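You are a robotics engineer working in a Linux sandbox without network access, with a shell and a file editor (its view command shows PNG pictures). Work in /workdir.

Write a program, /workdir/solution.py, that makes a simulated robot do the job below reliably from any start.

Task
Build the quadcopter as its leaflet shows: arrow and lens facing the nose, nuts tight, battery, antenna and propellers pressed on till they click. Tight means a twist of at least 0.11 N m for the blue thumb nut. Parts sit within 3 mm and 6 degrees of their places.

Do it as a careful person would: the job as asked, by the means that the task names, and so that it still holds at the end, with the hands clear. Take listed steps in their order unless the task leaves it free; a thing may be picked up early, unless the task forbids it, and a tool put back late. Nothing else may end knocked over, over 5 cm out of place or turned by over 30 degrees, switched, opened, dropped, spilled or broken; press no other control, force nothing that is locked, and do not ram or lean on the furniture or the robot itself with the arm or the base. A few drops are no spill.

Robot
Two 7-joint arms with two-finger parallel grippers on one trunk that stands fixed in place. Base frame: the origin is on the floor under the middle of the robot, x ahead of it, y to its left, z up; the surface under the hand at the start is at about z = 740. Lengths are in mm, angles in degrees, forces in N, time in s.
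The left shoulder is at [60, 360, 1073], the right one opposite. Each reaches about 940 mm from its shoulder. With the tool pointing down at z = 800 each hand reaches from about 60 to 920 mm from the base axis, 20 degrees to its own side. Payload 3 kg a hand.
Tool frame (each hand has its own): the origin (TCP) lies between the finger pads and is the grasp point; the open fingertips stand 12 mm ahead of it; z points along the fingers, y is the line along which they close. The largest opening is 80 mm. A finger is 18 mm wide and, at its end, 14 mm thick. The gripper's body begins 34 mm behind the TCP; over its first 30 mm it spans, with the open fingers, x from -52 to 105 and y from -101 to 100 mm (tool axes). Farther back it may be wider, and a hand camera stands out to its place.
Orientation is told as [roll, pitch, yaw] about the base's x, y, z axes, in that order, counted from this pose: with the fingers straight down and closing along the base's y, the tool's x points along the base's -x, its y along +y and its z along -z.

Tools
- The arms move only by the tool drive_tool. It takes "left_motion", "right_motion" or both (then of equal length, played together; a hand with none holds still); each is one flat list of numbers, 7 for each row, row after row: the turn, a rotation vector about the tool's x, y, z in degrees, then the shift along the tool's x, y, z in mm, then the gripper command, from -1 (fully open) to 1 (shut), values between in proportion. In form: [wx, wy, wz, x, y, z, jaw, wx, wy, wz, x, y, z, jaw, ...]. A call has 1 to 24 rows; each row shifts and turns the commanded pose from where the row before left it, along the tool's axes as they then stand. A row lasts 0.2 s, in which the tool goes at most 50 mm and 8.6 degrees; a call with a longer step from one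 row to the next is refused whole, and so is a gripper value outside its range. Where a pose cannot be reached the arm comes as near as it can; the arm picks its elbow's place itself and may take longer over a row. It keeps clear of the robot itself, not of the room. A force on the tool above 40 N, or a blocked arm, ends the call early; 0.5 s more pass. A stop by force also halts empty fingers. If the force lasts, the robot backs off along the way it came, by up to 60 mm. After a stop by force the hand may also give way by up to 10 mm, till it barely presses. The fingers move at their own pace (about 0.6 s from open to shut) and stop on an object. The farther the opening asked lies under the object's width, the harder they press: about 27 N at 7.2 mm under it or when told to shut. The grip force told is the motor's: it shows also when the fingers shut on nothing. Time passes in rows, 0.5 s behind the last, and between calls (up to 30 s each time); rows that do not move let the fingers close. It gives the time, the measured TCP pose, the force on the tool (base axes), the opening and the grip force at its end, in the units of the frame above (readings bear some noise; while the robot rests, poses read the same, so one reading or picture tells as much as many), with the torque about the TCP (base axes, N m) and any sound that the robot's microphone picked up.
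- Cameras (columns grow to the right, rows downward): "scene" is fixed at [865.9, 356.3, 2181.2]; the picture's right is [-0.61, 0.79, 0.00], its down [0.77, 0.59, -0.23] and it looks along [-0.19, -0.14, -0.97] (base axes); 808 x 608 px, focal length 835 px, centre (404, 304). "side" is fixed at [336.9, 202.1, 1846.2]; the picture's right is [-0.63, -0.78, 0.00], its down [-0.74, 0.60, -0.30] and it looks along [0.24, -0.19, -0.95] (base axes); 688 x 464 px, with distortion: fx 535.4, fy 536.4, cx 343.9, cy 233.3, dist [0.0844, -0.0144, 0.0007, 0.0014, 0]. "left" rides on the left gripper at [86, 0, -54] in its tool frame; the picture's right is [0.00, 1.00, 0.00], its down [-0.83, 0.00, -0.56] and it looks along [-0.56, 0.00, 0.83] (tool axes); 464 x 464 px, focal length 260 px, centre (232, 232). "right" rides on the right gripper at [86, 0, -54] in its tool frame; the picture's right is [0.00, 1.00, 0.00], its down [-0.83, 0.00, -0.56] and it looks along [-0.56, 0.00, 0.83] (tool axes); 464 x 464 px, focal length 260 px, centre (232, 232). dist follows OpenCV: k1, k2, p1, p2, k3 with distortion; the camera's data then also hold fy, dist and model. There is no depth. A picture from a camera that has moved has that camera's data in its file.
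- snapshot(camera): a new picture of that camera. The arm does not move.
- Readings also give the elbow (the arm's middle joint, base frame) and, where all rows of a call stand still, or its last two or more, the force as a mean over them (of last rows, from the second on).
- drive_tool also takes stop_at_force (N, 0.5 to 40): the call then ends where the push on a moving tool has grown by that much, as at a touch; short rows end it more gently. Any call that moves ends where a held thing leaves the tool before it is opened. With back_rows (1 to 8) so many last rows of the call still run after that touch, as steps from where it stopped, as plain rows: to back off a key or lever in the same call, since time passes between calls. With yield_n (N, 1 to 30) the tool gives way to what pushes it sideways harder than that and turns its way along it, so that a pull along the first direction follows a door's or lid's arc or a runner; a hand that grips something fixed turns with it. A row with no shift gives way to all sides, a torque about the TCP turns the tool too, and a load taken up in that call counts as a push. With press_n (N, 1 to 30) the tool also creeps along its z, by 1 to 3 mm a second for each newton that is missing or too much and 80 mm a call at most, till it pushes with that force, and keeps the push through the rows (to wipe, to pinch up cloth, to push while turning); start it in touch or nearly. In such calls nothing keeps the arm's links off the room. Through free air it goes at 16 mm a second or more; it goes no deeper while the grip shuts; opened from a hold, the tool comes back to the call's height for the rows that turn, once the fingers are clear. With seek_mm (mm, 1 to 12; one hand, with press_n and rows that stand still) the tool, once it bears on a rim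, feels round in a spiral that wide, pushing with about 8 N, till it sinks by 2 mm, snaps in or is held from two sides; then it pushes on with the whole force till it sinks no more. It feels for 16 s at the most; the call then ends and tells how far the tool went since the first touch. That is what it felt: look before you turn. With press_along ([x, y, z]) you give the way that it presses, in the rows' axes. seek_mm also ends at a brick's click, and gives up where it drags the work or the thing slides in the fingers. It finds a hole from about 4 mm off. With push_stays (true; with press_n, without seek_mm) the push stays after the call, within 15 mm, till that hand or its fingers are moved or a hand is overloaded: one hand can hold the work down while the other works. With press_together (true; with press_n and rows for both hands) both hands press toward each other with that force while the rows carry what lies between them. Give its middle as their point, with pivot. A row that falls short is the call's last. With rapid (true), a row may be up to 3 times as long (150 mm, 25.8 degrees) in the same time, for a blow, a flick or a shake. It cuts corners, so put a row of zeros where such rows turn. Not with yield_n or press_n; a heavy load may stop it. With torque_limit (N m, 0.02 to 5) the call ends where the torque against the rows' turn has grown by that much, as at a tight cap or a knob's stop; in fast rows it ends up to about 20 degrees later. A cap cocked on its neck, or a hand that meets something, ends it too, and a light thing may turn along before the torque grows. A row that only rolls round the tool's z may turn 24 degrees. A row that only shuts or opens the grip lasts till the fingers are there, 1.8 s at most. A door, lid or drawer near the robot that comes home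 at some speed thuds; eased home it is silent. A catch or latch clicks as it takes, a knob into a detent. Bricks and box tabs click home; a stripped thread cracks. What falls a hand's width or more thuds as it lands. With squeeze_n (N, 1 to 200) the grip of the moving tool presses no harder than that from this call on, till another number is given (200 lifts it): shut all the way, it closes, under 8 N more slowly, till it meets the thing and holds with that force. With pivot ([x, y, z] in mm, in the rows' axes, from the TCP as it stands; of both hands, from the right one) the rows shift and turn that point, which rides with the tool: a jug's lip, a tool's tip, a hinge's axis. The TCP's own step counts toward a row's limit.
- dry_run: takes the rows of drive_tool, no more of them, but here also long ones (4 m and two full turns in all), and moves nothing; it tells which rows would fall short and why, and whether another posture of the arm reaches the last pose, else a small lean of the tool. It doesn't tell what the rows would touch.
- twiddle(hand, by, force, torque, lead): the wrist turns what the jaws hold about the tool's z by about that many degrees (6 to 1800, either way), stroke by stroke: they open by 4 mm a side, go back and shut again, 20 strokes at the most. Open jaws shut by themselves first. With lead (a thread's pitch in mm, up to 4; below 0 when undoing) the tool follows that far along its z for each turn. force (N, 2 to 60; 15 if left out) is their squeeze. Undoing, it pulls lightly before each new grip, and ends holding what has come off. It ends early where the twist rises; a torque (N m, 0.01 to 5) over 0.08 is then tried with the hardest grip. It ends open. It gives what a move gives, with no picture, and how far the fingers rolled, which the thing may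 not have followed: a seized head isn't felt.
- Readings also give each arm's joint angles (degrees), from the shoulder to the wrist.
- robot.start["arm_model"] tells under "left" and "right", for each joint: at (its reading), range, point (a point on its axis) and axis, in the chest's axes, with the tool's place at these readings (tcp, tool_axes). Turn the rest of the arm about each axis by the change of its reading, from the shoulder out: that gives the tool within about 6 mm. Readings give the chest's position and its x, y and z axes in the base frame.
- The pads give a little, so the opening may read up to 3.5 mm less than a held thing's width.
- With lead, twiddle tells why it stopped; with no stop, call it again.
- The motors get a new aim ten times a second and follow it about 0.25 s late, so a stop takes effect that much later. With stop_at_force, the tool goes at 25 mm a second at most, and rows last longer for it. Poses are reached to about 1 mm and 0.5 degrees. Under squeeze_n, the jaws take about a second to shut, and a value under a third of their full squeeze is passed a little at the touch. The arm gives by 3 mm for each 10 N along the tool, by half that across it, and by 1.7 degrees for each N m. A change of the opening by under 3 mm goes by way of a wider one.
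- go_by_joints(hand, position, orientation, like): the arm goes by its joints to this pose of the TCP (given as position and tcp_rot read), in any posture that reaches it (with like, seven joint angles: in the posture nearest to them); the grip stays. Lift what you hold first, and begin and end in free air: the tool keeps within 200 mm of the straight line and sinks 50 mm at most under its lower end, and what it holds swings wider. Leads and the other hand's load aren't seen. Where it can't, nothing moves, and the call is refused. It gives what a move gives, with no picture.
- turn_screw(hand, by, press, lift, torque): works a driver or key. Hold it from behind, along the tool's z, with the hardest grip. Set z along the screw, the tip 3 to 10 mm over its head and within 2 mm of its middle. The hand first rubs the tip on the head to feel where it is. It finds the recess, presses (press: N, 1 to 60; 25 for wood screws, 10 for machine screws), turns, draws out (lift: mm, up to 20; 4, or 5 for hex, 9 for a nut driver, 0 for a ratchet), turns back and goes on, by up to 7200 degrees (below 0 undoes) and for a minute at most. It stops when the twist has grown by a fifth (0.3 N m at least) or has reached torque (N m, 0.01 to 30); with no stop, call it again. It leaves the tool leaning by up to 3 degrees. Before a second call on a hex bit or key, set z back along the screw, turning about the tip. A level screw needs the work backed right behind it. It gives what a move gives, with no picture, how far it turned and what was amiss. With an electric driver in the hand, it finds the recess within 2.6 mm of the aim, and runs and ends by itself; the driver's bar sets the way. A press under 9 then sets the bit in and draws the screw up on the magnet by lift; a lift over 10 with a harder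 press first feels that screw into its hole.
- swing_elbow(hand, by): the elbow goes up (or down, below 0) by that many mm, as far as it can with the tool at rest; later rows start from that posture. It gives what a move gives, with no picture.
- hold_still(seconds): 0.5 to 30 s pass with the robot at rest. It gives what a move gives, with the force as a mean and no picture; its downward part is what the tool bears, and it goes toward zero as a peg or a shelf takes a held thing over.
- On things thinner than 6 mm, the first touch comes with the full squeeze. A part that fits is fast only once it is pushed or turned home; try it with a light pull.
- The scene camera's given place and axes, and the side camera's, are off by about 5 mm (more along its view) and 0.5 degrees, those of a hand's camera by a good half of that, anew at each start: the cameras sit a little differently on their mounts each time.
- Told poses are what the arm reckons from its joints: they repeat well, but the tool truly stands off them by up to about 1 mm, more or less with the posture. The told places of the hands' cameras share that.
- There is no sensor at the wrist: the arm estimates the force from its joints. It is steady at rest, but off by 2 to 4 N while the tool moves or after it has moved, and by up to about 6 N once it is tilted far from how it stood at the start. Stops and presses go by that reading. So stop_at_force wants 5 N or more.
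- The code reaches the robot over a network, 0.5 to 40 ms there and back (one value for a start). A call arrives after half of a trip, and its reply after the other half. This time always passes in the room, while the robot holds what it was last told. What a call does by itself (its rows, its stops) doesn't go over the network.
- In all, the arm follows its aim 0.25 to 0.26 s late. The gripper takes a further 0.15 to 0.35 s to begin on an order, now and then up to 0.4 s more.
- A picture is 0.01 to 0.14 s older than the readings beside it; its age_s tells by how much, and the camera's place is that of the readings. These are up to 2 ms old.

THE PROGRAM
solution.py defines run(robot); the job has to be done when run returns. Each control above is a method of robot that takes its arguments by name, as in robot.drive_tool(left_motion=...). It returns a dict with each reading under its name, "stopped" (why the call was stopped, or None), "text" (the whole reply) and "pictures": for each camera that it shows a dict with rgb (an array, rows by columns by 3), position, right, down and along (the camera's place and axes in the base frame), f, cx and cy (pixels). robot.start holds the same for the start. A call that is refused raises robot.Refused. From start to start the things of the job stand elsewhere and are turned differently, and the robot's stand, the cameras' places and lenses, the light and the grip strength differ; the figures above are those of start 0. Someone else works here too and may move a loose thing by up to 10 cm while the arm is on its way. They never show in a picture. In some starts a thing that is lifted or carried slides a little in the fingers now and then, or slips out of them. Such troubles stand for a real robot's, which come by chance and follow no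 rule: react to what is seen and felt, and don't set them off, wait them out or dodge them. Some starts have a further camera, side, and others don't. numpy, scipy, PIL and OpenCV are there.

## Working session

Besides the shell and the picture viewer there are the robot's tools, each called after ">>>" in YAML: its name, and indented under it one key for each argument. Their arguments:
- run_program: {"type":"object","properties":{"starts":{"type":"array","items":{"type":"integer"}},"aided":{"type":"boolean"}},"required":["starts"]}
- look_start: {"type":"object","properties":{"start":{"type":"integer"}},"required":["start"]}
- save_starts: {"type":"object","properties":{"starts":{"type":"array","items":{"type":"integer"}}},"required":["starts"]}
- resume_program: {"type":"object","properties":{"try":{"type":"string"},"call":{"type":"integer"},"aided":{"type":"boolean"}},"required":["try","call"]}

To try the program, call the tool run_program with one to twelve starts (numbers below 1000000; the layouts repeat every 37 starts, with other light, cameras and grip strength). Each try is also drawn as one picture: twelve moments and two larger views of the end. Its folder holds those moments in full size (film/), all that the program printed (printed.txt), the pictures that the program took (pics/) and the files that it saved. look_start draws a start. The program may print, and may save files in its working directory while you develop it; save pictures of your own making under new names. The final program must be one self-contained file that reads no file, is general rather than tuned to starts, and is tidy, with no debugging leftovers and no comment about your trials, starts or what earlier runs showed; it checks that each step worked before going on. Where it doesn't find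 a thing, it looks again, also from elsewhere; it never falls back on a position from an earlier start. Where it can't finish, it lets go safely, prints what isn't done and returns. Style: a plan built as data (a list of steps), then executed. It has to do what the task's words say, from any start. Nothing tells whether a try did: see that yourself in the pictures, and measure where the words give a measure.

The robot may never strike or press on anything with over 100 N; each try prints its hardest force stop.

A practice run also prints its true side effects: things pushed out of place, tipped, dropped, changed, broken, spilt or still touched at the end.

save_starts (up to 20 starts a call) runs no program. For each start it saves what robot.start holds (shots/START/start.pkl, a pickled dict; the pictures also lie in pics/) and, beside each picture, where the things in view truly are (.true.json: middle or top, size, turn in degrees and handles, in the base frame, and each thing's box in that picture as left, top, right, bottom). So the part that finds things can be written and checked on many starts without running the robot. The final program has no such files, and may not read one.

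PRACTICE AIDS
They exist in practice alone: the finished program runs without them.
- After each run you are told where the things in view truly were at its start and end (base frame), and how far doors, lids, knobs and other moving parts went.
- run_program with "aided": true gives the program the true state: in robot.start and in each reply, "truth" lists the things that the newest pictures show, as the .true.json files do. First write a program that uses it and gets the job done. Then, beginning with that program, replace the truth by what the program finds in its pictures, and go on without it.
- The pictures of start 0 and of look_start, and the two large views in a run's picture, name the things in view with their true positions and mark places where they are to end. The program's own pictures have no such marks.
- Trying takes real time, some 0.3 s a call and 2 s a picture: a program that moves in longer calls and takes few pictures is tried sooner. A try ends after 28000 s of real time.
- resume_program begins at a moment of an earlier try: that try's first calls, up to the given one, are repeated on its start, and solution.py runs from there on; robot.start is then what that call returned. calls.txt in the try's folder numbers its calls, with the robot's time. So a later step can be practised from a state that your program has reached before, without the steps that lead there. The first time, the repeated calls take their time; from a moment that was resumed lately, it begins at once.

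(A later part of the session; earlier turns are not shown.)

```bash
cd /workdir && cat src/a_geometry.py src/b_parts.py
```

```text
import collections
import copy
import functools
import itertools

import cv2
import numpy as np
from scipy.spatial import ConvexHull, cKDTree
from scipy.spatial.transform import Rotation


# ---------------------------------------------------------------- poses (4 x 4 matrices, mm and degrees)

def pose(p=(0, 0, 0), rot=(0, 0, 0)):
    """The pose with position p and rotation vector rot."""
    T = np.eye(4)
    T[:3, :3] = Rotation.from_rotvec(np.array(rot, float), degrees=True).as_matrix()
    T[:3, 3] = p
    return T


def flat(x, y, z, yaw=0.0):
    return pose((x, y, z), (0, 0, yaw))


def inv(T):
    out = np.eye(4)
    out[:3, :3] = T[:3, :3].T
    out[:3, 3] = -T[:3, :3].T @ T[:3, 3]
    return out


def apply(T, points):
    return np.asarray(points, float) @ T[:3, :3].T + T[:3, 3]


def shifted(T, by):
    out = T.copy()
    out[:3, 3] += by
    return out


def rotvec(T):
    return Rotation.from_matrix(T[:3, :3]).as_rotvec(degrees=True)


def yaw_of(T):
    return np.degrees(np.arctan2(T[1, 0] - T[0, 1], T[0, 0] + T[1, 1]))


def tilt_of(T):
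    return np.degrees(np.arccos(np.clip(T[2, 2], -1, 1)))


def wrap(angle, period=360.0):
    return (angle + period / 2) % period - period / 2


def unit(v):
    return v / np.maximum(np.linalg.norm(v, axis=-1, keepdims=True), 1e-9)


def nudged(T, step):
    """T shifted by step[:3] and turned about its own origin by step[3:], both in the outer axes."""
    out = pose(rot=step[3:]) @ T
    out[:3, 3] = T[:3, 3] + step[:3]
    return out


# ---------------------------------------------------------------- shapes made of convex solids

def circle(r, x=0.0, y=0.0, n=20):
    a = (np.arange(n) + 0.5) * 2 * np.pi / n
    return np.c_[np.cos(a), np.sin(a)] * r * (1 + 3.3 / n ** 2) + (x, y)


def rect(lx, ly, r=0.0, x=0.0, y=0.0):
    """Outline of a rectangle whose corners are rounded with radius r."""
    arc = np.linspace(0, np.pi / 2, 5 if r else 1)
    corners = [np.c_[np.cos(arc + k * np.pi / 2), np.sin(arc + k * np.pi / 2)] * r + (sx * (lx / 2 - r), sy * (ly / 2 - r))
               for k, (sx, sy) in enumerate(((1, 1), (-1, 1), (-1, -1), (1, -1)))]
    return np.vstack(corners) + (x, y)


def turned(outline, angle):
    return outline @ flat(0, 0, 0, angle)[:2, :2].T


def solid(colour, *levels):
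    """The convex hull of outlines at given heights: solid(colour, (outline, z), (outline, z), ...)."""
    return np.vstack([np.c_[outline, np.full(len(outline), z)] for outline, z in levels]), colour


def prism(colour, outline, z0, z1):
    return solid(colour, (outline, z0), (outline, z1))


def decal(colour, outline, z):
    return prism(colour, outline, z - 0.05, z + 0.03)


def lathe(colour, profile, x=0.0, y=0.0, n=20):
    return solid(colour, *[(circle(r, x, y, n), z) for r, z in profile])


def walls(colour, lx, ly, r, inner_x, inner_y, z0, z1, x=0.0):
    """Four walls round a rectangular pocket."""
    outer = rect(lx, ly, r, x)
    inner = rect(inner_x, inner_y, 0, x)
    n = len(outer) // 4
    ring = np.vstack([outer, outer])
    return [prism(colour, np.vstack([ring[k * n + n // 2:k * n + n + n // 2 + 1], inner[[k, (k + 1) % 4]]]), z0, z1)
            for k in range(4)]


class Shape:
    """Coloured convex solids, with points along their edges, that rays can be cast at."""

    def __init__(self, solids):
        self.corners = [points for points, _ in solids]
        self.colours = np.array([colour for _, colour in solids], float)
        self.planes, samples = [], []
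        for index, points in enumerate(self.corners):
            hull = ConvexHull(points)
            self.planes.append(np.unique(hull.equations.round(5), axis=0))
            normals = hull.equations[:, :3]
            for face, side in zip(*np.nonzero(hull.neighbors > np.arange(len(normals))[:, None])):
                other = hull.neighbors[face, side]
                a, b = points[np.delete(hull.simplices[face], side)]
                length = np.linalg.norm(b - a)
                if normals[face] @ normals[other] < 0.9999 and length > 0.2:
                    n = int(np.ceil(length))
                    rest = np.r_[(b - a) / length, normals[face], normals[other], length / n, index]
                    samples.append(np.c_[a + np.outer((np.arange(n) + 0.5) / n, b - a), np.tile(rest, (n, 1))])
        self.points, self.tangents, self.left, self.right, lengths, owners = np.split(
            np.vstack(samples), [3, 6, 9, 12, 13], axis=1)
        self.lengths, self.owners = lengths[:, 0], owners[:, 0].astype(int)
        self.centres = np.array([(c.min(0) + c.max(0)) / 2 for c in self.corners])
        self.radii = np.array([np.linalg.norm(c - m, axis=1).max() for c, m in zip(self.corners, self.centres)])
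        self.low, self.high = self.points.min(0), self.points.max(0)

    def cast(self, origin, rays):
        """For each unit ray: the distance to the first solid, its index (-1 for none) and the normal there."""
        depth = np.full(len(rays), np.inf)
        which = np.full(len(rays), -1)
        normal = np.zeros((len(rays), 3))
        offsets = self.centres - origin
        near = (offsets ** 2).sum(1)[:, None] - (offsets @ rays.T) ** 2 < self.radii[:, None] ** 2
        for index in np.flatnonzero(near.any(1)):
            chosen = np.flatnonzero(near[index])
            planes = self.planes[index]
            slope = rays[chosen] @ planes[:, :3].T
            t = -(planes[:, :3] @ origin + planes[:, 3]) / np.where(slope == 0, 1e-12, slope)
            entries = np.where(slope < 0, t, -np.inf)
            entry = entries.max(1)
            hit = (entry > 0) & (entry < np.where(slope >= 0, t, np.inf).min(1)) & (entry < depth[chosen])
            chosen = chosen[hit]
            depth[chosen], which[chosen], normal[chosen] = entry[hit], index, planes[entries[hit].argmax(1), :3]
        return depth, which, normal


# ---------------------------------------------------------------- the kit: x points to the nose, z up from a part's foot

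TABLE = 740.0
MAT, HOLE, BLACK, CARBON, CHIP, CELL = (105, 128, 152), (10, 11, 13), (22, 22, 23), (52, 50, 50), (62, 60, 60), (68, 68, 70)
STEEL, SILVER, WHITE, GOLD, YELLOW = (135, 133, 126), (185, 186, 190), (225, 222, 214), (160, 125, 42), (205, 158, 45)
RED, ORANGE, GREEN, MINT, BLUE = (175, 32, 30), (225, 105, 35), (42, 115, 66), (145, 182, 135), (32, 75, 155)
BOTH = (1, -1)
STUD, POCKET, POST, ARM, MOTOR = 44.0, 71.2, -71.1, 75.0, 45.0


def frame_solids():
    out = [prism(CARBON, rect(168.2, 46, 10, 2), 0.6, 3.7)]
    for angle in (45, 135, 225, 315):
        out.append(prism(CARBON, turned(np.vstack([circle(11, 46, n=24), circle(11, 20)]), angle), 0.6, 3.7))
        out += [lathe(STEEL, [(2.3, 3.7), (2.3, 9.7), (1.35, 11.7)], *turned(np.array([r, 0]), angle), n=12) for r in (22, 46)]
    for s in BOTH:
        out += [lathe((90, 89, 85), [(2.5, 3.7), (2.5, 33.7)], s * STUD, n=12),
                lathe(STEEL, [(2.5, 33.7), (2.5, 49.8), (1.4, 51.8)], s * STUD, n=12)]
    return out + walls(ORANGE, 28.5, 28.5, 2.5, 22.6, 22.6, 3.7, 12.1, POCKET) + [
        lathe((35, 35, 35), [(7.45, 3.7), (7.45, 11.8)], POST), lathe(GOLD, [(3, 11.8), (3, 18.2), (1.3, 20.3)], POST, n=12)]


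def arm_solids(colour):
    def beam(*stations):
        return prism(CARBON, np.array([(x, s * w) for x, w in stations for s in BOTH]), 4.2, 12)
    return [beam((-61, 8), (-24.5, 8), (-6, 7)), beam((-6, 7), (MOTOR, 8.9)),
            lathe(CARBON, [(14.9, 4.2), (14.9, 12)], MOTOR, n=24), prism((35, 35, 36), rect(43.5, 23.8, 6, 35.5), 0, 3.8),
            lathe((35, 35, 36), [(14, 12), (14, 16.6)], MOTOR, n=24),
            lathe(colour, [(14, 16.6), (14, 29.8), (11.8, 32)], MOTOR, n=28),
            lathe(STEEL, [(2.5, 32), (2.5, 39), (1.35, 41)], MOTOR, n=12), decal(WHITE, rect(6.1, 8.1, 0, -13), 13.6),
            *[decal(HOLE, circle(2.8, r - ARM), 12) for r in (22, 46)],
            *[decal((95, 50, 35), turned(circle(1.9, 9.4, n=10), a) + (MOTOR, 0), 32) for a in range(0, 360, 60)]]


def board_solids():
    out = []
    for outline in (rect(106.6, 24.8, 8.3), rect(58.8, 52.8, 7.4)):
        out += [prism(GREEN, outline, 6.4, 8), prism((85, 87, 90), outline, 0, 6.4)]
    for s in BOTH:
        out += [decal(HOLE, circle(2.9, s * STUD), 8), decal(CHIP, rect(7.3, 12.3, 0, s * 26), 8.35)]
        out += [decal(CHIP, rect(5.3, 4.8, 0, x, s * 22.5), 8.35) for x in range(-20, 21, 8)]
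        out += [lathe(STEEL, [(1.6, 8), (1.6, 15), (0.75, 17)], s * 12, k * 12, 10) for k in BOTH]
    return out


def controller_solids():
    return [prism(BLUE, rect(34.3, 34.3, 4), 2.5, 8), prism((22, 35, 65), rect(34, 34, 4), 0, 2.5),
            *[decal(HOLE, circle(1.95, a * 12, b * 12), 8) for a in BOTH for b in BOTH],
            decal(CHIP, rect(9.2, 9.2, 0, -8), 8.3), *[decal(CHIP, rect(5.2, 3.2, 0, -1, s * 12), 8.3) for s in BOTH],
            decal(WHITE, rect(7, 5.2, 0, 2.45), 8), decal(WHITE, np.array([(5.9, 7.1), (5.9, -7.1), (15.6, 0)]), 8)]


def camera_solids():
    lens, _ = lathe(BLACK, [(6.85, 10.8), (6.85, 17.2), (5.85, 18.2)])
    return [prism(WHITE, rect(21.7, 21.7, 2), 0, 27.2), (lens[:, [2, 0, 1]] + (0, 0, 18), BLACK)]


def canopy_solids():
    return [prism(MINT, rect(108, 26, 9), 0, 14.9), prism(MINT, rect(73.6, 44, 7.7), 0, 14.9),
            *walls(MINT, 65, 37, 3, 59, 31, 14.9, 19.9), *[decal(HOLE, circle(2.85, s * STUD), 14.9) for s in BOTH],
            *[decal((190, 145, 50), rect(3, 12, 0, s * 8), 14.9) for s in BOTH]]


def nut_solids():
    return [lathe(BLUE, [(9.15, 2.6), (9.15, 11.7)], n=24), lathe(BLUE, [(6, 0), (6, 2.6)]), decal(HOLE, circle(2.6), 11.7)]


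def battery_solids():
    return [prism(CELL, rect(58, 30, 2.2), 0, 25), *[prism(YELLOW, rect(5.2, 30.2, 0, s * 23), 8.5, 25.1) for s in BOTH]]


def antenna_solids():
    return [lathe(GOLD, [(6.3, 0), (6.3, 12)]), lathe(BLACK, [(5.9, 12), (5.9, 23.7), (2.5, 26.4)]),
            lathe(BLACK, [(2.5, 26.4), (2.5, 43.7)], n=12), lathe(RED, [(6.2, 43.7), (7.85, 45.3), (7.85, 54.5), (4.9, 57.5)])]


def propeller_solids(colour, twist):
    stations = (6.5, 18, 29, 41, 51, 57, 59.5)
    stripes = (43.2, 46.7, 49.9, 53.4)

    def section(x):
        width = np.interp(x, stations, (4.1, 6.5, 8.05, 7.2, 5.4, 3.1, 1.5))
        rise = np.interp(x, stations, (2.4, 2.9, 2.5, 1.7, 1.15, 0.7, 0.5))
        return [(x, s * width, 5.2 + twist * s * rise + t) for s in BOTH for t in (-0.5, 0.5)]
    out = [lathe(colour, [(7.9, 0), (7.9, 9.2)]), decal(HOLE, circle(2.5), 9.2)]
    cuts = sorted(stations + stripes)
    for a, b in zip(cuts, cuts[1:]):
        shade = WHITE if np.searchsorted(stripes, (a + b) / 2) % 2 else colour
        out += [(np.array(section(a) + section(b)) * (s, s, 1), shade) for s in BOTH]
    return out


def finger_solids():
    """The finger on the tool's +y side, with its face at y = 0, drawn a little fat."""
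    def block(colour, *levels):
        return solid(colour, *[(rect(lx, y1 - y0, 0, 0, (y0 + y1) / 2), z) for lx, y0, y1, z in levels])
    return [block((24, 24, 24), (18, -1, 9, -6), (18, -1, 9, 9), (11, -1, 9, 13)),
            block((120, 122, 122), (18, 8, 15, -6), (18, 8, 15, 9), (11, 8, 15, 13)),
            block((120, 122, 122), (19, 7, 16, -5), (21, 14, 26, -22)), block((120, 122, 122), (22, 8, 26, -20), (22, 8, 26, -38))]
```

```bash
cd /workdir && cat src/c_vision.py
```

```text
# ---------------------------------------------------------------- pictures and the fitting of shapes to them

def told_pose(picture):
    T = np.eye(4)
    T[:3] = np.array([picture[k] for k in ('right', 'down', 'along', 'position')], float).T
    return pose(T[:3, 3], rotvec(T))


class Camera:
    """A hand's camera: its nominal pose on the tool, the error of that, and the gains that undo its colour cast."""

    def __init__(self, nominal):
        self.nominal, self.error, self.gains = nominal, np.eye(4), np.ones(3)


class View:
    """A picture taken with the tool at tcp; `hidden` lists the (shape, pose) of what hides things in it."""

    def __init__(self, picture, camera, tcp, hidden=()):
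        self.camera, self.tcp, self.hidden = camera, tcp, list(hidden)
        self.focal = np.array([picture['f'], picture.get('fy', picture['f'])], float)
        self.centre = np.array([picture['cx'], picture['cy']], float) - 0.5
        self.image = np.asarray(picture['rgb'], np.float32)
        self.smooth = cv2.GaussianBlur(self.image, (0, 0), 0.6)
        self.size = np.array(self.image.shape[1::-1])
        self.tints = None

    def mask(self):
        """1 where the picture is not hidden by the hand or what it holds."""
        mask = np.ones(self.size[::-1], np.uint8)
        for shape, T in self.hidden:
            for corners in shape.corners:
                outline = np.clip(self.project(apply(T, corners)), -2000, 2000).round().astype(np.int32)
                cv2.fillConvexPoly(mask, cv2.convexHull(outline), 0)
        return cv2.erode(mask, np.ones((13, 13), np.uint8), borderValue=0).astype(np.float32)

    def clear(self, points):
        return sample(self.mask, self.project(points))

    @property
    def T(self):
        return self.tcp @ self.camera.nominal @ self.camera.error

    @property
    def eye(self):
        return self.T[:3, 3]

    def project(self, points):
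        local = (points - self.eye) @ self.T[:3, :3]
        return local[..., :2] / np.maximum(local[..., 2:], 1e-3) * self.focal + self.centre

    def rays(self, pixels):
        xy = (np.asarray(pixels, float) - self.centre) / self.focal
        return unit(np.concatenate([xy, np.ones_like(xy[..., :1])], -1) @ self.T[:3, :3].T)

    def at_height(self, pixels, z):
        rays = self.rays(pixels)
        return self.eye + rays * (z - self.eye[2]) / np.minimum(rays[..., 2:], -1e-3)

    def contains(self, pixels, margin=2):
        return ((pixels > margin) & (pixels < self.size - 1 - margin)).all(-1)

    def pixel_size(self, point):
        return max((point - self.eye) @ self.T[:3, 2], 20.0) / self.focal[0]

    def colours(self, pixels):
        return sample(self.smooth, pixels)


def sample(image, pixels):
    """The image's values at fractional pixels, in an array of any shape."""
    maps = np.clip(pixels, -1e4, 1e4).astype(np.float32).reshape(-1, 2)
    count = len(maps)
    maps = np.vstack([maps, np.zeros((1024 - count % 1024, 2), np.float32)]).reshape(-1, 1024, 2)
    values = cv2.remap(image, maps, None, cv2.INTER_LINEAR, borderMode=cv2.BORDER_REPLICATE)
    return values.reshape(-1, *image.shape[2:])[:count].reshape(pixels.shape[:-1] + image.shape[2:])


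def trace(things, eye, rays):
    """For the thing that each ray meets first: its distance, its colour without and with glare, and its index."""
    depth = np.full(len(rays), np.inf)
    colour = np.tile(np.array(MAT, float), (len(rays), 2, 1))
    owner = np.full(len(rays), -1)
    for index, (shape, T) in enumerate(things):
        d, which, normal = shape.cast(apply(inv(T), eye), rays @ T[:3, :3])
        hit = d < depth
        depth[hit], owner[hit] = d[hit], index
        own, up = shape.colours[which[hit]], (normal[hit] @ T[2, :3])[:, None]
        colour[hit, 0] = own * (0.66 + 0.34 * up)
        colour[hit, 1] = colour[hit, 0] + (up > 0.9) * np.minimum(own.max(1, keepdims=True), 100)
    return depth, colour, owner


class Outline:
    """The edge points of a shape at pose T that a view shows, and the colour step expected across each."""

    def __init__(self, shape, T, view, around=(), limit=700):
        self.view = view
        to_eye = unit(apply(inv(T), view.eye) - shape.points)
        left, right = (shape.left * to_eye).sum(1) > 0, (shape.right * to_eye).sum(1) > 0
        crease = (shape.left * shape.right).sum(1) < 0.5
        seen = shape.lengths * np.linalg.norm(np.cross(to_eye, shape.tangents), axis=1)
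        seen *= ((left != right) | (left & crease)) & view.contains(view.project(apply(T, shape.points)), 4)
        spacing = max(seen.sum() / (2 * limit), 1.5 * view.pixel_size(T[:3, 3]))
        chosen = np.flatnonzero(np.diff(np.floor(np.r_[0, np.cumsum(seen)] / spacing)))
        offset = apply(T, shape.points[chosen]) - view.eye
        rays, distance = unit(offset), np.linalg.norm(offset, axis=1)
        side = unit(np.cross(rays, shape.tangents[chosen] @ T[:3, :3].T)) * 0.9 / view.focal[0]
        things = [(shape, T), *around, *view.hidden]
        depth, colour, owner = (a.reshape(3, len(rays), *a.shape[1:]) for a in
                                trace(things, view.eye, unit(np.vstack([rays + side, rays - side, rays]))))
        step = (colour[0] - colour[1]) / (colour[:2].mean((0, 3))[..., None] + 25)
        covered = (depth[2] < distance - 0.4) | ((owner[:2] > 0) & (depth[:2] < distance - 2)).any(0)
        keep = ~covered & (np.linalg.norm(step[:, 0], axis=1) > 0.2)
        self.chosen, self.step = chosen[keep], unit(step[keep])
        self.points = shape.points[self.chosen]
        self.sides = side[keep] @ T[:3, :3]
        self.tangents = shape.tangents[self.chosen]

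    def project(self, T):
        """Pixels of the points at pose T, and the unit normals of their edges in the picture."""
        pixels, ahead, aside = (self.view.project(apply(T, self.points + d))
                                for d in (0, 0.1 * self.tangents, 20 * self.sides))
        normals = unit(ahead - pixels)[:, ::-1] * (1, -1)
        return pixels, normals * np.sign(((aside - pixels) * normals).sum(1))[:, None]

    def match(self, T, reach):
        """Seeks each edge within `reach` pixels across it: gives the pixels found, the normals and weights."""
        pixels, normals = self.project(T)
        offsets = np.arange(-reach - 1.5, reach + 1.6, 0.5)
        line = pixels[:, None] + offsets[None, :, None] * normals[:, None]
        along = (normals[:, ::-1] * (1, -1))[:, None] * 0.8
        colours = sum(self.view.colours(line + k * along) for k in (-1, 0, 1)) / 3
        slope = ((colours[:, 2:] - colours[:, :-2]) @ self.step.transpose(0, 2, 1)).max(2)
        before, here, after = slope[:, :-2], slope[:, 1:-1], slope[:, 2:]
        strength = here / (colours[:, 2:-2].mean(2) + 25)
        rating = np.sqrt(np.clip(strength, 0, 0.4)) * np.exp(-0.5 * (offsets[2:-2] / reach) ** 2)
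        best = np.arange(len(pixels)), (rating * (here >= before) * (here > after)).argmax(1)
        before, here, after, strength = before[best], here[best], after[best], strength[best]
        peak = (here >= before) & (here > after)
        shift = offsets[2:-2][best[1]] + 0.25 * peak * (before - after) / np.minimum(before - 2 * here + after, -1e-6)
        return pixels + shift[:, None] * normals, normals, peak * np.clip((strength - 0.04) / 0.12, 0, 1)

    def equations(self, T, found, tolerance):
        """Weighted misses of the matched edges in pixels, and their slopes for steps of the shape and of the camera."""
        pixels, normals, weights = found
        camera = inv(self.view.T) @ T
        local = apply(camera, self.points)
        miss = ((pixels - self.view.project(apply(T, self.points))) * normals).sum(1)
        slope = normals * self.view.focal / local[:, 2:]
        slope = np.c_[slope, -(slope * local[:, :2]).sum(1) / local[:, 2]]
        own = slope @ camera[:3, :3]
        slopes = np.c_[own, np.radians(np.cross(self.points, own)), -slope, -np.radians(np.cross(local, slope))]
        weights = np.sqrt(weights * min(1 / 8, 80 / max(len(miss), 1))) / (1 + (miss / tolerance) ** 2) / 0.45
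        return miss * weights, slopes * weights[:, None]

    def support(self, T):
        """For each edge point, how well the picture shows an edge right there, from 0 to 1."""
        pixels, _, weights = self.match(T, 2)
        return weights * np.exp(-0.5 * (np.linalg.norm(pixels - self.project(T)[0], axis=1) / 0.9) ** 4)

    def learn(self, T):
        """Keeps only the edges that the view shows, and moves their points to where it shows them."""
        keep = self.support(T) > 0.5
        distances = np.linalg.norm(apply(T, self.points) - self.view.eye, axis=1, keepdims=True)
        self.points = apply(inv(T), self.view.eye + self.view.rays(self.match(T, 2)[0]) * distances)[keep]
        self.step, self.sides, self.tangents = self.step[keep], self.sides[keep], self.tangents[keep]
        return self

    def in_view(self, view):
        other = copy.copy(self)
        other.view = view
        return other


def levelled(T):
    return flat(*T[:2, 3], TABLE, yaw_of(T))


def offset_of(T):
    return np.r_[T[:3, 3], rotvec(T)]


def align(outlines, T, prior, slack, reach):
    """Moves pose T so that the outlines come to lie on the edges that are found within reach of them."""
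    stiffness = 1 / np.array(slack, float)
    matches = [outline.match(T, reach) for outline in outlines]
    for tolerance in (reach, reach / 2, reach / 2):
        misses, slopes = zip(*[outline.equations(T, found, tolerance) for outline, found in zip(outlines, matches)])
        A = np.vstack([np.vstack(slopes)[:, :6], np.diag(stiffness)])
        b = np.concatenate([*misses, -offset_of(inv(prior) @ T) * stiffness])
        step = np.linalg.solve(A.T @ A, A.T @ b)
        T = T @ pose(step[:3], step[3:])
    return T


def fit(shape, T, views, slack, around=(), reaches=(6, 4, 2.5, 1.5), limit=700, prior=None):
    """The pose at which the shape's edges lie on those in the views, and the share of its edges that is found.

    `slack` tells how far it may be from the prior pose, along and about its own axes."""
    prior = T if prior is None else prior
    drawn = None
    for reach in reaches:
        if drawn is None or np.abs(offset_of(inv(drawn) @ T)).max() > 1.5:
            drawn, outlines = T, [Outline(shape, T, view, around, limit) for view in views]
            outlines = [outline for outline in outlines if len(outline.points) > 5]
        if not outlines:
            return T, 0.0
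        T = align(outlines, T, prior, slack, reach)
    return T, float(np.concatenate([outline.support(T) for outline in outlines]).mean())


def calibrate(shape, T, views, around=()):
    """Fits the pose of a shape that lies on the table together with the error of the camera's mount."""
    stiffness = 1 / np.array([50, 50, 0.02, 0.15, 0.15, 50, 3.5, 3.5, 3.5, 0.4, 0.4, 0.4])
    camera, prior = views[0].camera, levelled(T)
    seen = [fit(shape, T, [view], (5, 5, 3, 0.5, 0.5, 5), around, (12, 9, 6, 4, 2.5, 1.5)) for view in views]
    best = max(score for _, score in seen)
    outlines = [(Outline(shape, own, view, around), own) for (own, score), view in zip(seen, views) if score > 0.7 * best]
    matches = [outline.match(own, 1.5) for outline, own in outlines]
    for tolerance in (20, 10, 5, 2, 1, 0.7, 0.7):
        misses, slopes = zip(*[o.equations(T, found, tolerance) for (o, _), found in zip(outlines, matches)])
        A = np.vstack([*slopes, np.diag(stiffness)])
        b = np.concatenate([*misses, -np.r_[offset_of(inv(prior) @ T), offset_of(camera.error)] * stiffness])
        step = np.linalg.solve(A.T @ A, A.T @ b)
        T, camera.error = T @ pose(step[:3], step[3:6]), camera.error @ pose(step[6:9], step[9:])
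    return T, float(np.concatenate([outline.support(T) for outline, _ in outlines]).mean())
```

```bash
cd /workdir && cat src/d_search.py src/e_hand.py
```

```text
# ---------------------------------------------------------------- searching the table by colour

TINTS = {  # as a camera without colour cast sees them: colour, spread by shade, spread by glare, noise
    'blue mat': (MAT, 0.18, 3, 2.6), 'green mat': ((102, 130, 122), 0.18, 3, 2.6),
    'dark': ((62, 64, 68), 0.3, 22, 5), 'white': ((195, 200, 206), 0.2, 10, 7),
    'red': ((185, 58, 52), 0.2, 25, 9), 'orange': ((211, 120, 61), 0.15, 18, 9), 'yellow': ((190, 165, 80), 0.2, 15, 10),
    'green': ((62, 118, 88), 0.15, 18, 7), 'mint': ((132, 172, 143), 0.15, 12, 6), 'blue': ((62, 105, 175), 0.22, 18, 12),
    'blue in glare': ((130, 190, 245), 0.12, 12, 9)}
TINT_OF = {BLACK: 'dark', CARBON: 'dark', CELL: 'dark', SILVER: 'white', WHITE: 'white', RED: 'red', ORANGE: 'orange',
           YELLOW: 'yellow', GREEN: 'green', MINT: 'mint', BLUE: 'blue'}


def grid(xs, ys, z=0.0):
    return np.stack(np.broadcast_arrays(xs[:, None], ys[None, :], z), -1)


def balance(views):
    """Sets the gains of the views' camera so that the mat before the robot has its own colour."""
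    points = grid(np.arange(330.0, 650, 8), np.arange(-250.0, 250, 8), TABLE).reshape(-1, 3)
    colours = np.vstack([view.colours(view.project(points))[view.clear(points) > 0.5] for view in views])
    views[0].camera.gains = np.array(MAT) / np.median(colours, 0)


def tints(view):
    """For each tint, how likely each pixel of the view has it; 'ground' is either mat."""
    if view.tints is None:
        image = view.smooth * view.camera.gains + 1
        chroma = np.log(image[..., ::2] / image[..., 1:2])
        level = image[..., 1]
        ground = sum(np.linalg.norm(chroma - np.log(np.array(c[::2]) / c[1]), axis=2) < 0.045
                     for c, *_ in (TINTS['blue mat'], TINTS['green mat'])) * (level > 45) * view.mask
        usual = np.median(level[ground > 0]) if ground.sum() > 500 else MAT[1]
        ground = (ground * (np.abs(np.log(level / usual)) < 0.45)).astype(np.float32)
        local = (cv2.blur(level * ground, (91, 91)) + 0.03 * usual) / (cv2.blur(ground, (91, 91)) + 0.03)
        image *= (MAT[1] / local)[..., None]
        likely = {}
        for name, (colour, shade, glare, noise) in TINTS.items():
            root = np.linalg.inv(np.linalg.cholesky(np.outer(colour, colour) * shade ** 2 + glare ** 2 + noise ** 2 * np.eye(3)))
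            likely[name] = np.exp(-0.5 * (((image - colour) @ root.T) ** 2).sum(2)) * np.linalg.det(root)
        total = sum(likely.values()) + 2e-6
        likely['ground'] = likely.pop('blue mat') + likely.pop('green mat')
        likely['blue'] += likely.pop('blue in glare')
        view.tints = {name: (value / total).astype(np.float32) for name, value in likely.items()}
    return view.tints


def from_above(shape, cell, margin=0.0):
    """A grid over the shape, with the height of its top (nan beside it) and the solid that is there."""
    xs, ys = (np.arange(np.floor((shape.low[k] - margin) / cell), (shape.high[k] + margin) / cell + 1) * cell for k in (0, 1))
    points, eye = grid(xs, ys), np.array([0, 0, 1e5])
    rays = unit(points.reshape(-1, 3) - eye)
    depth, which, _ = shape.cast(eye, rays)
    points[..., 2] = np.where(which >= 0, eye[2] + depth * rays[:, 2], np.nan).reshape(points.shape[:2])
    return points, which.reshape(points.shape[:2])


def pattern(shape):
    """What a shape looks like from above: for each tint some points of its top, and a ring of ground round it."""
    points, which = from_above(shape, 1.0, 10)
    names = np.array([TINT_OF.get(tuple(colour), '') for colour in shape.colours] + [''])[which]
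    outside = cv2.distanceTransform((which < 0).astype(np.uint8), cv2.DIST_L2, 5)
    groups = {name: points[cv2.distanceTransform((names == name).astype(np.uint8), cv2.DIST_L2, 5) > 1.9]
              for name in sorted(set(TINT_OF.values()))}
    groups['ground'] = np.nan_to_num(points[np.abs(outside - 6) < 0.6])
    random = np.random.default_rng(0)
    return {name: random.permutation(group)[:int(2 * len(group) ** 0.45)] for name, group in groups.items() if len(group) > 8}


class Mosaic:
    """The tints of several views laid over a patch of the table, at any height."""
    CELL, RIM = 2.5, 64

    def __init__(self, views, low, high):
        self.views, self.layers = views, {}
        self.xs, self.ys = (np.arange(low[k] - self.RIM * self.CELL, high[k] + self.RIM * self.CELL, self.CELL) for k in (0, 1))

    def layer(self, name, z):
        level = 6 * round(z / 6)
        if level not in self.layers:
            points = grid(self.xs, self.ys, TABLE + level)
            sums, weight = dict.fromkeys(tints(self.views[0]), 0.003), 0.01
            for view in self.views:
                pixels = view.project(points).astype(np.float32)
                share = cv2.remap(view.mask, pixels, None, cv2.INTER_LINEAR)
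                share *= 1e11 / ((points - view.eye) ** 2).sum(2) ** 2
                weight = weight + share
                for tint, likely in tints(view).items():
                    sums[tint] = sums[tint] + share * cv2.remap(likely, pixels, None, cv2.INTER_LINEAR)
            self.layers[level] = {tint: total / weight for tint, total in sums.items()}
        return self.layers[level][name]

    def candidates(self, groups, period, count):
        """The poses on the table at which a pattern agrees best with the tints, and how well, from 0 to 1."""
        span = max(np.linalg.norm(points[:, :2], axis=1).max() for points in groups.values())
        yaws = np.linspace(0, period, int(np.radians(period) * max(span / 5, 4)) + 1, endpoint=False)
        rim, size = self.RIM, (len(self.xs) - 2 * self.RIM, len(self.ys) - 2 * self.RIM)
        best, best_yaw = np.full(size, -9, np.float32), np.zeros(size)
        weights = np.array([len(points) for points in groups.values()]) ** 0.5
        ring = (self.layer('ground', 0) + 1 - self.layer(max(groups.keys() - {'ground'}, key=lambda n: len(groups[n])), 6)) / 2
        for yaw in yaws:
            score = np.zeros(size, np.float32)
            for weight, (name, points) in zip(weights / weights.sum(), groups.items()):
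                total = np.zeros(size, np.float32)
                for (i, j), z in zip(np.rint(turned(points[:, :2], yaw) / self.CELL).astype(int) + rim, points[:, 2]):
                    total += (ring if name == 'ground' else self.layer(name, z))[i:i + size[0], j:j + size[1]]
                score += np.float32(weight) * np.log(total / len(points) + 0.03)
            best_yaw[score > best] = yaw
            best = np.maximum(best, score)
        peaks = np.argwhere(best >= cv2.dilate(best, np.ones((7, 7), np.uint8)))
        peaks = peaks[np.argsort(-best[tuple(peaks.T)])[:count]]
        return [(flat(self.xs[i + rim], self.ys[j + rim], TABLE, best_yaw[i, j]), float(np.exp(best[i, j]))) for i, j in peaks]


# ---------------------------------------------------------------- how high things stand on the table

def stereo(a, b):
    """Points on all but the bare mats, from two views of which b lies to the right of a."""
    across = unit(b.eye - a.eye)
    along = unit(a.T[:3, 2] - across * (a.T[:3, 2] @ across))
    pixels = grid(np.arange(float(a.size[1])), np.arange(-96.0, a.size[0]))[..., 1::-1]
    rays = np.dstack([(pixels - a.centre) / a.focal, np.ones(pixels.shape[:2])]) @ np.array([across, np.cross(along, across), along])
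    images = [sample(view.image, view.project(view.eye + 100 * rays)) for view in (a, b)]
    matcher = cv2.StereoSGBM_create(16, 80, 5, P1=300, P2=2400, disp12MaxDiff=1, uniquenessRatio=8, speckleWindowSize=40,
                                    speckleRange=1, mode=cv2.STEREO_SGBM_MODE_HH)
    shift = matcher.compute(*[np.clip(image * 110 / image.mean(), 0, 255).astype(np.uint8) for image in images]) / 16
    grey = cv2.GaussianBlur(images[0].mean(2), (0, 0), 1)
    sure = (shift > 16) & (cv2.blur(np.abs(np.gradient(grey, axis=1)), (3, 3)) > 0.012 * grey.mean())
    points = a.eye + rays[sure] * (a.focal[0] * np.linalg.norm(b.eye - a.eye) / shift[sure])[:, None]
    return points[(a.clear(points) * b.clear(points) > 0.5) & (sample(tints(a)['ground'], a.project(points)) < 0.5)]


class Relief:
    """A map of heights over the table."""
    CELL, LOW, SIZE = 2.5, np.array([100.0, -850.0]), (440, 680)

    def __init__(self, heights=None):
        self.heights = np.zeros(self.SIZE, np.float32) if heights is None else heights.astype(np.float32)

    def cells(self, points):
        return tuple(np.clip(np.rint((points[..., :2] - self.LOW) / self.CELL).astype(int), 0, np.array(self.SIZE) - 1).T)

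    def add(self, points):
        np.maximum.at(self.heights, self.cells(points), points[:, 2] - TABLE)
        return self

    def grown(self, by):
        return Relief(cv2.dilate(self.heights, disc(by)))

    def at(self, points):
        return self.heights[self.cells(points)].T


def disc(radius):
    return cv2.getStructuringElement(cv2.MORPH_ELLIPSE, (2 * int(round(radius / Relief.CELL)) + 1,) * 2)


def furniture(pairs, parts):
    """The relief of all that stands on the table but the parts, whose relief is given."""
    views = [view for pair in pairs for view in pair]
    points = np.vstack([stereo(*pair) for pair in pairs])
    near_parts = parts.grown(14)
    points = points[(points[:, 2] > TABLE + 14) & ((near_parts.at(points) == 0) | (points[:, 2] > TABLE + near_parts.at(points) + 25))]
    bare = [cv2.erode(tints(view)['ground'], np.ones((5, 5), np.uint8)) * view.mask for view in views]
    points = points[sum(sample(image, view.project(points)) for image, view in zip(bare, views)) < 0.9]
    tall = Relief().add(points[cKDTree(points).query(points, 12)[0][:, -1] < 9]).heights
    tall = cv2.morphologyEx(tall, cv2.MORPH_CLOSE, disc(14))
    floor = grid(*[Relief.LOW[k] + Relief.CELL * np.arange(Relief.SIZE[k]) for k in (0, 1)], TABLE)
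    free = sum(sample(tints(view)['ground'] * view.mask, view.project(floor)) for view in views) > 0.9
    covered = cv2.morphologyEx((~free & (parts.grown(5).heights == 0)).astype(np.uint8), cv2.MORPH_OPEN, disc(12))
    count, blobs = cv2.connectedComponents((tall > 0).astype(np.uint8))
    based = np.bincount(blobs.ravel(), cv2.dilate(covered, disc(30)).ravel(), count) > 0.3 * np.bincount(blobs.ravel())
    heights = np.maximum(tall * based[blobs], 20 * covered)
    tents = cv2.morphologyEx(cv2.morphologyEx(covered, cv2.MORPH_CLOSE, disc(18)), cv2.MORPH_OPEN, np.ones((52, 52), np.uint8))
    slope = np.zeros(Relief.SIZE[1])
    for row in np.flatnonzero(floor[:, 0, 0] > 450):
        slope = np.minimum(slope + 1.8 * Relief.CELL, 290) * tents[row]
        heights[row] = np.maximum(heights[row], slope)
    heights[np.flatnonzero(cv2.erode(1 - covered, disc(12)).sum(1) > 60)[-1] + 7:] = 320
    return Relief(heights)


# ---------------------------------------------------------------- a hand with its camera

DOWN = pose(rot=(0, 180, 0))
FINGER = Shape(finger_solids())


class Setback(Exception):
    """A step did not go as planned."""


def tool(x, y, z, yaw=0.0, pitch=0.0, roll=0.0):
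    """A pose of the tool: pointing down and turned by yaw, then leaning about its own y and x."""
    return flat(x, y, z, yaw) @ DOWN @ pose(rot=(0, pitch, 0)) @ pose(rot=(roll, 0, 0))


def backed(T, by):
    return T @ pose((0, 0, -by))


def raised(T, by):
    return shifted(T, (0, 0, by))


class Hand:
    def __init__(self, robot, name):
        self.robot, self.name = robot, name
        model = robot.start['arm_model'][name]
        self.shoulder = np.array(robot.start['chest position']) + model['point'][0]
        self.side = np.sign(self.shoulder[1])
        self.read(robot.start)
        self.aim, self.opening = self.tcp, 80.0
        self.held, self.in_hand, self.grip_width, self.grip_outline = None, None, 0.0, None
        self.camera = Camera(inv(self.tcp) @ told_pose(robot.start['pictures'][name]))

    def read(self, reply):
        turn = Rotation.from_euler('xyz', reply[self.name + '_tcp_rot'], degrees=True).as_rotvec(degrees=True)
        self.tcp = pose(reply[self.name + '_position'], turn) @ DOWN
        self.width = reply[self.name + '_gripper_width']
        self.force = np.array(reply[self.name + '_contact_force'], float)
        self.reply = reply

    def bearing(self, p):
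        return np.degrees(np.arctan2(p[1] - self.shoulder[1], p[0] - self.shoulder[0]))

    def spin(self, T):
        """How far the wrist is turned from the middle of its range at pose T."""
        return wrap(yaw_of(T @ DOWN) - self.bearing(T[:3, 3]) + 45 * self.side)

    def stretch(self, T):
        """The least distance from the shoulder to the wrist at pose T."""
        x, y, z = apply(inv(backed(T, 207)), self.shoulder)
        return np.hypot(np.hypot(x, y) - 88, z)

    def reaches(self, T):
        return abs(self.spin(T)) < 150 and self.stretch(T) < 700

    def path(self, a, b, step=45.0):
        """Poses on the way from a to b, turning the way round that the wrist allows."""
        yaws = [self.spin(T) + self.bearing(T[:3, 3]) - 45 * self.side for T in (a, b)]
        leans = [rotvec(flat(0, 0, 0, -yaw) @ T @ DOWN) for yaw, T in zip(yaws, (a, b))]
        turn = abs(yaws[1] - yaws[0]) + np.linalg.norm(leans[1] - leans[0])
        n = int(np.ceil(max(np.linalg.norm(b[:3, 3] - a[:3, 3]) / step, turn / 8.2, 1)))
        return [flat(*(a[:3, 3] + s * (b[:3, 3] - a[:3, 3])), yaws[0] + s * (yaws[1] - yaws[0]))
                @ pose(rot=leans[0] + s * (leans[1] - leans[0])) @ DOWN for s in np.arange(1, n + 1) / n]

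    def rows(self, poses):
        steps = [inv(a) @ b for a, b in zip([self.aim] + poses, poses)]
        return [float(v) for step in steps for v in (*rotvec(step), *step[:3, 3], 1 - self.opening / 40)]

    def drive(self, poses, **options):
        """Runs through the poses; gives False where the robot stopped before the last."""
        for first in range(0, len(poses), 24):
            batch = poses[first:first + 24]
            self.read(self.robot.drive_tool(**{self.name + '_motion': self.rows(batch)}, **options))
            if "on the row's line" in self.reply['text']:
                way = unit(batch[-1][:3, 3] - self.aim[:3, 3])
                self.aim = min(batch, key=lambda T: np.linalg.norm(T[:3, 3] - self.tcp[:3, 3]))
                self.aim = shifted(self.aim, way * (way @ (self.tcp - self.aim)[:3, 3]))
                return False
            if self.reply['stopped'] or 'is now the measured' in self.reply['text']:
                self.aim = self.tcp
                return False
            self.aim = batch[-1]
        return True

    def poses(self, goals, step=45.0):
        return [T for a, b in zip([self.aim, *goals], goals) for T in self.path(a, b, step)]

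    def go(self, *goals, step=45.0, still=1, **options):
        poses = self.poses(goals, step)
        return self.drive(poses + poses[-1:] * still, **options)

    def roll(self, angle, step=22.0, **options):
        """Turns the tool about its own z."""
        turns = np.linspace(0, angle, int(abs(angle) / step) + 2)[1:]
        return self.drive([self.aim @ flat(0, 0, 0, turn) for turn in turns], **options)

    def set_jaws(self, opening, **options):
        self.opening = float(np.clip(opening, 0, 80))
        self.drive([self.aim] * 3, **options)

    def look(self):
        picture = self.robot.snapshot(camera=self.name)['pictures'][self.name]
        self.aim = self.tcp
        fingers = [(FINGER, self.tcp @ flat(0, 0, 0, a) @ pose((0, self.width / 2, 0))) for a in (0, 180)]
        return View(picture, self.camera, self.tcp, fingers)


def box_points(xs, ys, z, spacing):
    sides = [np.linspace(a, b, int(np.ceil((b - a) / spacing)) + 1) for a, b in (xs, ys)]
    return grid(*sides, z).reshape(-1, 3)


FINGER_POINTS = np.vstack([box_points((-5.5, 5.5), (0, 14), 12.5, 4), box_points((-9, 9), (0, 14), 9, 4.5),
                           box_points((-10, 10), (19, 19), -9, 4), box_points((-11, 11), (26, 26), -20, 4)])
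BODY_POINTS = np.vstack([box_points((-20, 20), (-101, 101), -35, 9), box_points((-52, -27), (-16, 16), -47, 9),
                         box_points((74, 110), (-13, 13), -51, 9), box_points((28, 74), (0, 0), -72, 9),
                         box_points((-32, 32), (-103, 103), -62, 16), box_points((-32, 32), (-103, 103), -100, 32),
                         *[np.c_[circle(r), np.full(20, z)] for r, z in ((50, -110), (58, -160), (64, -220), (64, -280))]])


def finger_points(opening):
    one = FINGER_POINTS + (0, opening / 2, 0)
    return np.vstack([one, one * (1, -1, 1)])
```

```bash
cd /workdir && cat src/f_kit.py src/g_bench.py
```

```text
# ---------------------------------------------------------------- the kinds of parts and the plan

class Kind:
    """A kind of part. It looks the same after a turn by `period`; a grip is (x, y, z, yaw, width).

    It is put on with one of its `grips`; the `spare` ones only serve to fetch it from an awkward place."""

    def __init__(self, name, count, solids, period, grips, spare, entry=0.0, holes=((0, 0),), play=(0.35, 0.35, 0.2, 0.3, 0.3, 0.6)):
        self.name, self.count, self.solids, self.period, self.entry = name, count, solids, period, entry
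        self.grips, self.spare, self.holes = grips, spare, np.c_[np.array(holes), np.zeros(len(holes))]
        self.shape, self.play = Shape(solids), np.array(play)
        self.pattern = pattern(self.shape)
        top = from_above(self.shape, 1.5)[0]
        self.top = top[np.isfinite(top[..., 2])]
        self.radius = np.linalg.norm(self.top[:, :2], axis=1).max()
        self.twins = [flat(0, 0, 0, yaw) for yaw in range(0, 360, period)]

    def fit(self, T, views, slack, *more, **options):
        return fit(self.shape, T, views, (*slack[:5], 0.01 if self.period == ROUND else slack[5]), *more, **options)


def all_round(x, z, width):
    return [(x, 0, z, yaw, width) for yaw in range(0, 180, 30)]


ROUND = 20
ARM_GRIPS = [(-5, 0, 14.3, 0, 14.5)], [(-48, 0, 14.3, 0, 16), (-28, 0, 14.3, 0, 16), *all_round(MOTOR, 26, 28)]
ARM_HOLES, ARM_PLAY = [(22 - ARM, 0), (46 - ARM, 0)], (0.3, 0.9, 0.25, 0.4, 0.3, 1)
PROPELLER_GRIPS = [(0, 0, 13.8, 0, 15.8)], [g for s in BOTH for g in ((0, 0, 13.8, s * 15, 17), (s * 29, 0, 13.8, 0, 16))]
KINDS = {kind.name: kind for kind in (
    Kind('frame', 1, frame_solids(), 360, [(POCKET, 0, 17.5, 0, 28.5)], all_round(STUD, 30, 5) + all_round(-STUD, 30, 5)),
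    Kind('red arm', 2, arm_solids(RED), 360, *ARM_GRIPS, 8, ARM_HOLES, ARM_PLAY),
    Kind('silver arm', 2, arm_solids(SILVER), 360, *ARM_GRIPS, 8, ARM_HOLES, ARM_PLAY),
    Kind('canopy', 1, canopy_solids(), 180, [(0, 0, 14.5, 0, 44)],
         [(46, 0, 14.5, 0, 26), (-46, 0, 14.5, 0, 26), (0, 0, 28, 90, 65)], 32, [(STUD, 0), (-STUD, 0)]),
    Kind('power board', 1, board_solids(), 180, [(0, 0, 14, 0, 52.8)],
         [(42, 0, 14, 0, 24.8), (-42, 0, 14, 0, 24.8), (0, 12, 21.5, 90, 27.2), (0, -12, 21.5, 90, 27.2)], 40, [(STUD, 0), (-STUD, 0)]),
    Kind('battery', 1, battery_solids(), 180, [(0, 0, 19.5, 0, 30)], [(0, 0, 16, 90, 58)], 5, rect(58, 30)),
    Kind('orange propeller', 2, propeller_solids(ORANGE, 1), 180, *PROPELLER_GRIPS, 9, play=(0.2, 0.2, 0.3, 0.7, 0.7, 15)),
    Kind('green propeller', 2, propeller_solids(MINT, -1), 180, *PROPELLER_GRIPS, 9, play=(0.2, 0.2, 0.3, 0.7, 0.7, 15)),
    Kind('flight controller', 1, controller_solids(), 360, [(0, 0, 14, 0, 34.3)], [(0, 0, 14, 90, 34.3)], 9, rect(24, 24)),
    Kind('antenna', 1, antenna_solids(), ROUND, [(0, 0, 25, 0, 11.8)], [(0, 0, 48, 0, 15.7)], 8.5, play=(0.2, 0.2, 0.3, 1, 1, 0.01)),
    Kind('nut', 2, nut_solids(), ROUND, [(0, 0, 18.5, 0, 18.3)], [(0, 0, 14, 0, 18.3)], 17, play=(0.15, 0.15, 1.5, 0.3, 0.3, 0.01)),
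    Kind('camera', 1, camera_solids(), 360, [(0, 0, 23, 0, 21.7)], [(3.7, 0, 24, 90, 29)], 8.5, rect(22, 22), (0.35, 0.35, 0.4, 1, 1, 1.5)))}

Step = collections.namedtuple('Step', 'name kind base seat finish')
CORNERS = (('front right', 'red', 'orange', -45), ('front left', 'silver', 'green', 45),
           ('rear left', 'red', 'orange', 135), ('rear right', 'silver', 'green', -135))


def make_plan():
    """The leaflet's steps: each puts a part of some kind at a seat on an earlier step's part."""
    return [
        *[Step(f'{corner} arm', f'{motor} arm', 'frame', flat(0, 0, 0, yaw) @ flat(ARM, 0, 0), 'lay')
          for corner, motor, _, yaw in CORNERS],
        Step('power board', 'power board', 'frame', flat(0, 0, 12), 'lay'),
        Step('flight controller', 'flight controller', 'power board', flat(0, 0, 8), 'lay'),
        Step('camera', 'camera', 'frame', flat(POCKET, 0, 3.7), 'lay'),
        Step('canopy', 'canopy', 'frame', flat(0, 0, 20), 'lay'),
        Step('front nut', 'nut', 'frame', flat(STUD, 0, 34.9), 'screw'),
        Step('rear nut', 'nut', 'frame', flat(-STUD, 0, 34.9), 'screw'),
        Step('battery', 'battery', 'canopy', flat(0, 0, 14.9), 'click'),
        Step('antenna', 'antenna', 'frame', flat(POST, 0, 11.8), 'click'),
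        *[Step(f'{corner} propeller', f'{blade} propeller', f'{corner} arm', flat(MOTOR, 0, 32, 90), 'click')
          for corner, _, blade, _ in CORNERS]]


class Part:
    """A part at pose T; once built in, it belongs at `seat` on its `base`."""

    def __init__(self, kind, T):
        self.kind, self.T, self.base, self.seat = kind, T, None, None

    @property
    def thing(self):
        return self.kind.shape, self.T

    @property
    def misfit(self):
        return offset_of(inv(self.base.T @ self.seat) @ self.T)


def fit_together(parts, views, around=(), reaches=(7, 4, 2.5, 1.5)):
    """Fits the frame, which comes first, and the parts that sit on it with some play; gives each part's edge supports."""
    prior, drawn = levelled(parts[0].T), None
    for reach in reaches:
        if drawn is None or np.abs(offset_of(inv(drawn) @ parts[0].T)).max() > 1.5:
            drawn = parts[0].T
            outlines = [(index, Outline(part.kind.shape, part.T, view, [*(p.thing for p in parts if p is not part), *around], 350))
                        for index, part in enumerate(parts) for view in views]
            outlines = [(index, outline) for index, outline in outlines if len(outline.points) > 5]
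        matches = [outline.match(parts[index].T, reach) for index, outline in outlines]
        for tolerance in (reach, reach / 2, reach / 2):
            blocks = [(-offset_of(inv(prior) @ parts[0].T), {0: np.eye(6)}, (6, 6, 0.7, 0.2, 0.2, 6))]
            for index, part in enumerate(parts[1:], 1):
                back = inv(part.T) @ part.base.T
                carried = np.kron(np.eye(2), back[:3, :3])
                carried[:3, 3:] = np.radians(np.cross(back[:3, 3], back[:3, :3].T).T)
                blocks.append((-part.misfit, {index: np.eye(6), parts.index(part.base): -carried}, part.kind.play))
            for (index, outline), found in zip(outlines, matches):
                miss, slopes = outline.equations(parts[index].T, found, tolerance)
                blocks.append((miss, {index: slopes[:, :6]}, np.ones(len(miss))))
            A = np.vstack([np.hstack([slopes.get(index, np.zeros((len(miss), 6))) for index in range(len(parts))])
                           / np.array(spread)[:, None] for miss, slopes, spread in blocks])
            b = np.concatenate([miss / spread for miss, _, spread in blocks])
            for part, step in zip(parts, np.linalg.solve(A.T @ A, A.T @ b).reshape(-1, 6)):
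                part.T = part.T @ pose(step[:3], step[3:])
    return [np.concatenate([[], *(outline.support(part.T) for index, outline in outlines if parts[index] is part)]) for part in parts]


def whole_drone():
    """The finished drone as one kind, in the frame's axes."""
    placed = {'frame': Part(KINDS['frame'], np.eye(4))}
    for step in make_plan():
        placed[step.name] = Part(KINDS[step.kind], placed[step.base].T @ step.seat)
    return merged(placed.values(), np.eye(4))


def merged(parts, T):
    """The parts as one kind, in the axes of pose T."""
    solids = [(apply(inv(T) @ part.T, points), colour) for part in parts for points, colour in part.kind.solids]
    return Kind('drone', 1, solids, 360, [], [])


DRONE = whole_drone()


# ---------------------------------------------------------------- what is known of the bench

ON_TABLE = (6, 6, 0.3, 0.3, 0.3, 15)
TABLE_TOP = (230, -660), (1040, 660)


class Room:
    """Tells how deep a hand, and what it holds, would come into a relief."""

    def __init__(self, furniture, parts):
        loose = Relief()
        for part in parts:
            loose.add(apply(part.T, part.kind.top))
        self.near, self.far, self.wide = (Relief(np.maximum(furniture.grown(a).heights, loose.grown(b).heights))
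                                          for a, b in ((5, 2.5), (10, 5), (25, 12)))

    def depth(self, poses, opening, load=np.zeros((0, 3)), wide=False):
        """For each pose; `load` are points in the tool's axes. With `wide`, a good way round things is asked for."""
        poses = np.array(poses)
        depths = []
        for points, relief, gap in ((np.vstack([finger_points(opening), load]), self.near, 0), (BODY_POINTS, self.far, 3)):
            points = points @ poses[:, :3, :3].transpose(0, 2, 1) + poses[:, None, :3, 3]
            heights = (self.wide if wide else relief).at(points)
            depths.append((heights + (heights > 0) * (gap + 10 * wide) + TABLE - points[..., 2]).max(1))
        return np.maximum(np.max(depths, 0), 0)


class Bench:
    """The furniture, the loose parts, and the parts of the drone under the names of their steps."""

    def __init__(self):
        self.furniture, self.loose, self.built = Relief(), [], {}

    def parts(self, but=None):
        return [part for part in (*self.loose, *self.built.values()) if part is not but]

    def room(self, but=None):
        return Room(self.furniture, self.parts(but))

    def around(self, part):
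        return [other.thing for other in self.parts(part)
                if np.linalg.norm((other.T - part.T)[:2, 3]) < other.kind.radius + part.kind.radius + 30]

    def drone(self):
        """The built parts as one kind, in the frame's axes."""
        return merged(self.built.values(), self.built['frame'].T)

    def move_drone(self, T):
        change = T @ inv(self.built['frame'].T)
        for part in self.built.values():
            part.T = change @ part.T


def best_views(views, point, count=4):
    """The nearest views that show the point, from places well apart."""
    chosen = []
    for view in sorted(views, key=lambda view: np.linalg.norm(view.eye - point)):
        if view.clear(point[None])[0] > 0.5 and (len(views) <= count or all(np.linalg.norm(view.eye - v.eye) > 60 for v in chosen)):
            chosen.append(view)
    return chosen[:count]


def search(kind, mosaic, taken=()):
    """The places where the mosaic's views show a part of this kind apart from the taken parts: (score, pose), best first."""
    occupied = Relief()
    for part in taken:
        occupied.add(apply(part.T, part.kind.top))
    turns = {'camera': range(0, 360, 45), 'flight controller': range(0, 360, 90)}.get(kind.name, (0,))
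    found = []
    for T, agreement in mosaic.candidates(kind.pattern, kind.period, 20 if kind.name == 'camera' else kind.count + 6):
        views = best_views(mosaic.views, T[:3, 3])
        if views and agreement > 0.4 and (occupied.at(apply(T, kind.top)) > 0).mean() < 0.3:
            reach = max(3, 4 / views[0].pixel_size(T[:3, 3]))
            T, support = max((fit(kind.shape, T @ flat(0, 0, 0, turn), views, ON_TABLE, (), (reach, reach / 1.5, 2, 1.5), 150)
                              for turn in turns), key=lambda result: result[1])
            found.append((support * agreement ** 0.5, levelled(T)))
    kept = []
    for score, T in sorted(found, key=lambda result: -result[0]):
        if (occupied.at(apply(T, kind.top)) > 0).mean() < 0.3:
            occupied.add(apply(T, kind.top))
            kept.append((score, T))
    return kept
```

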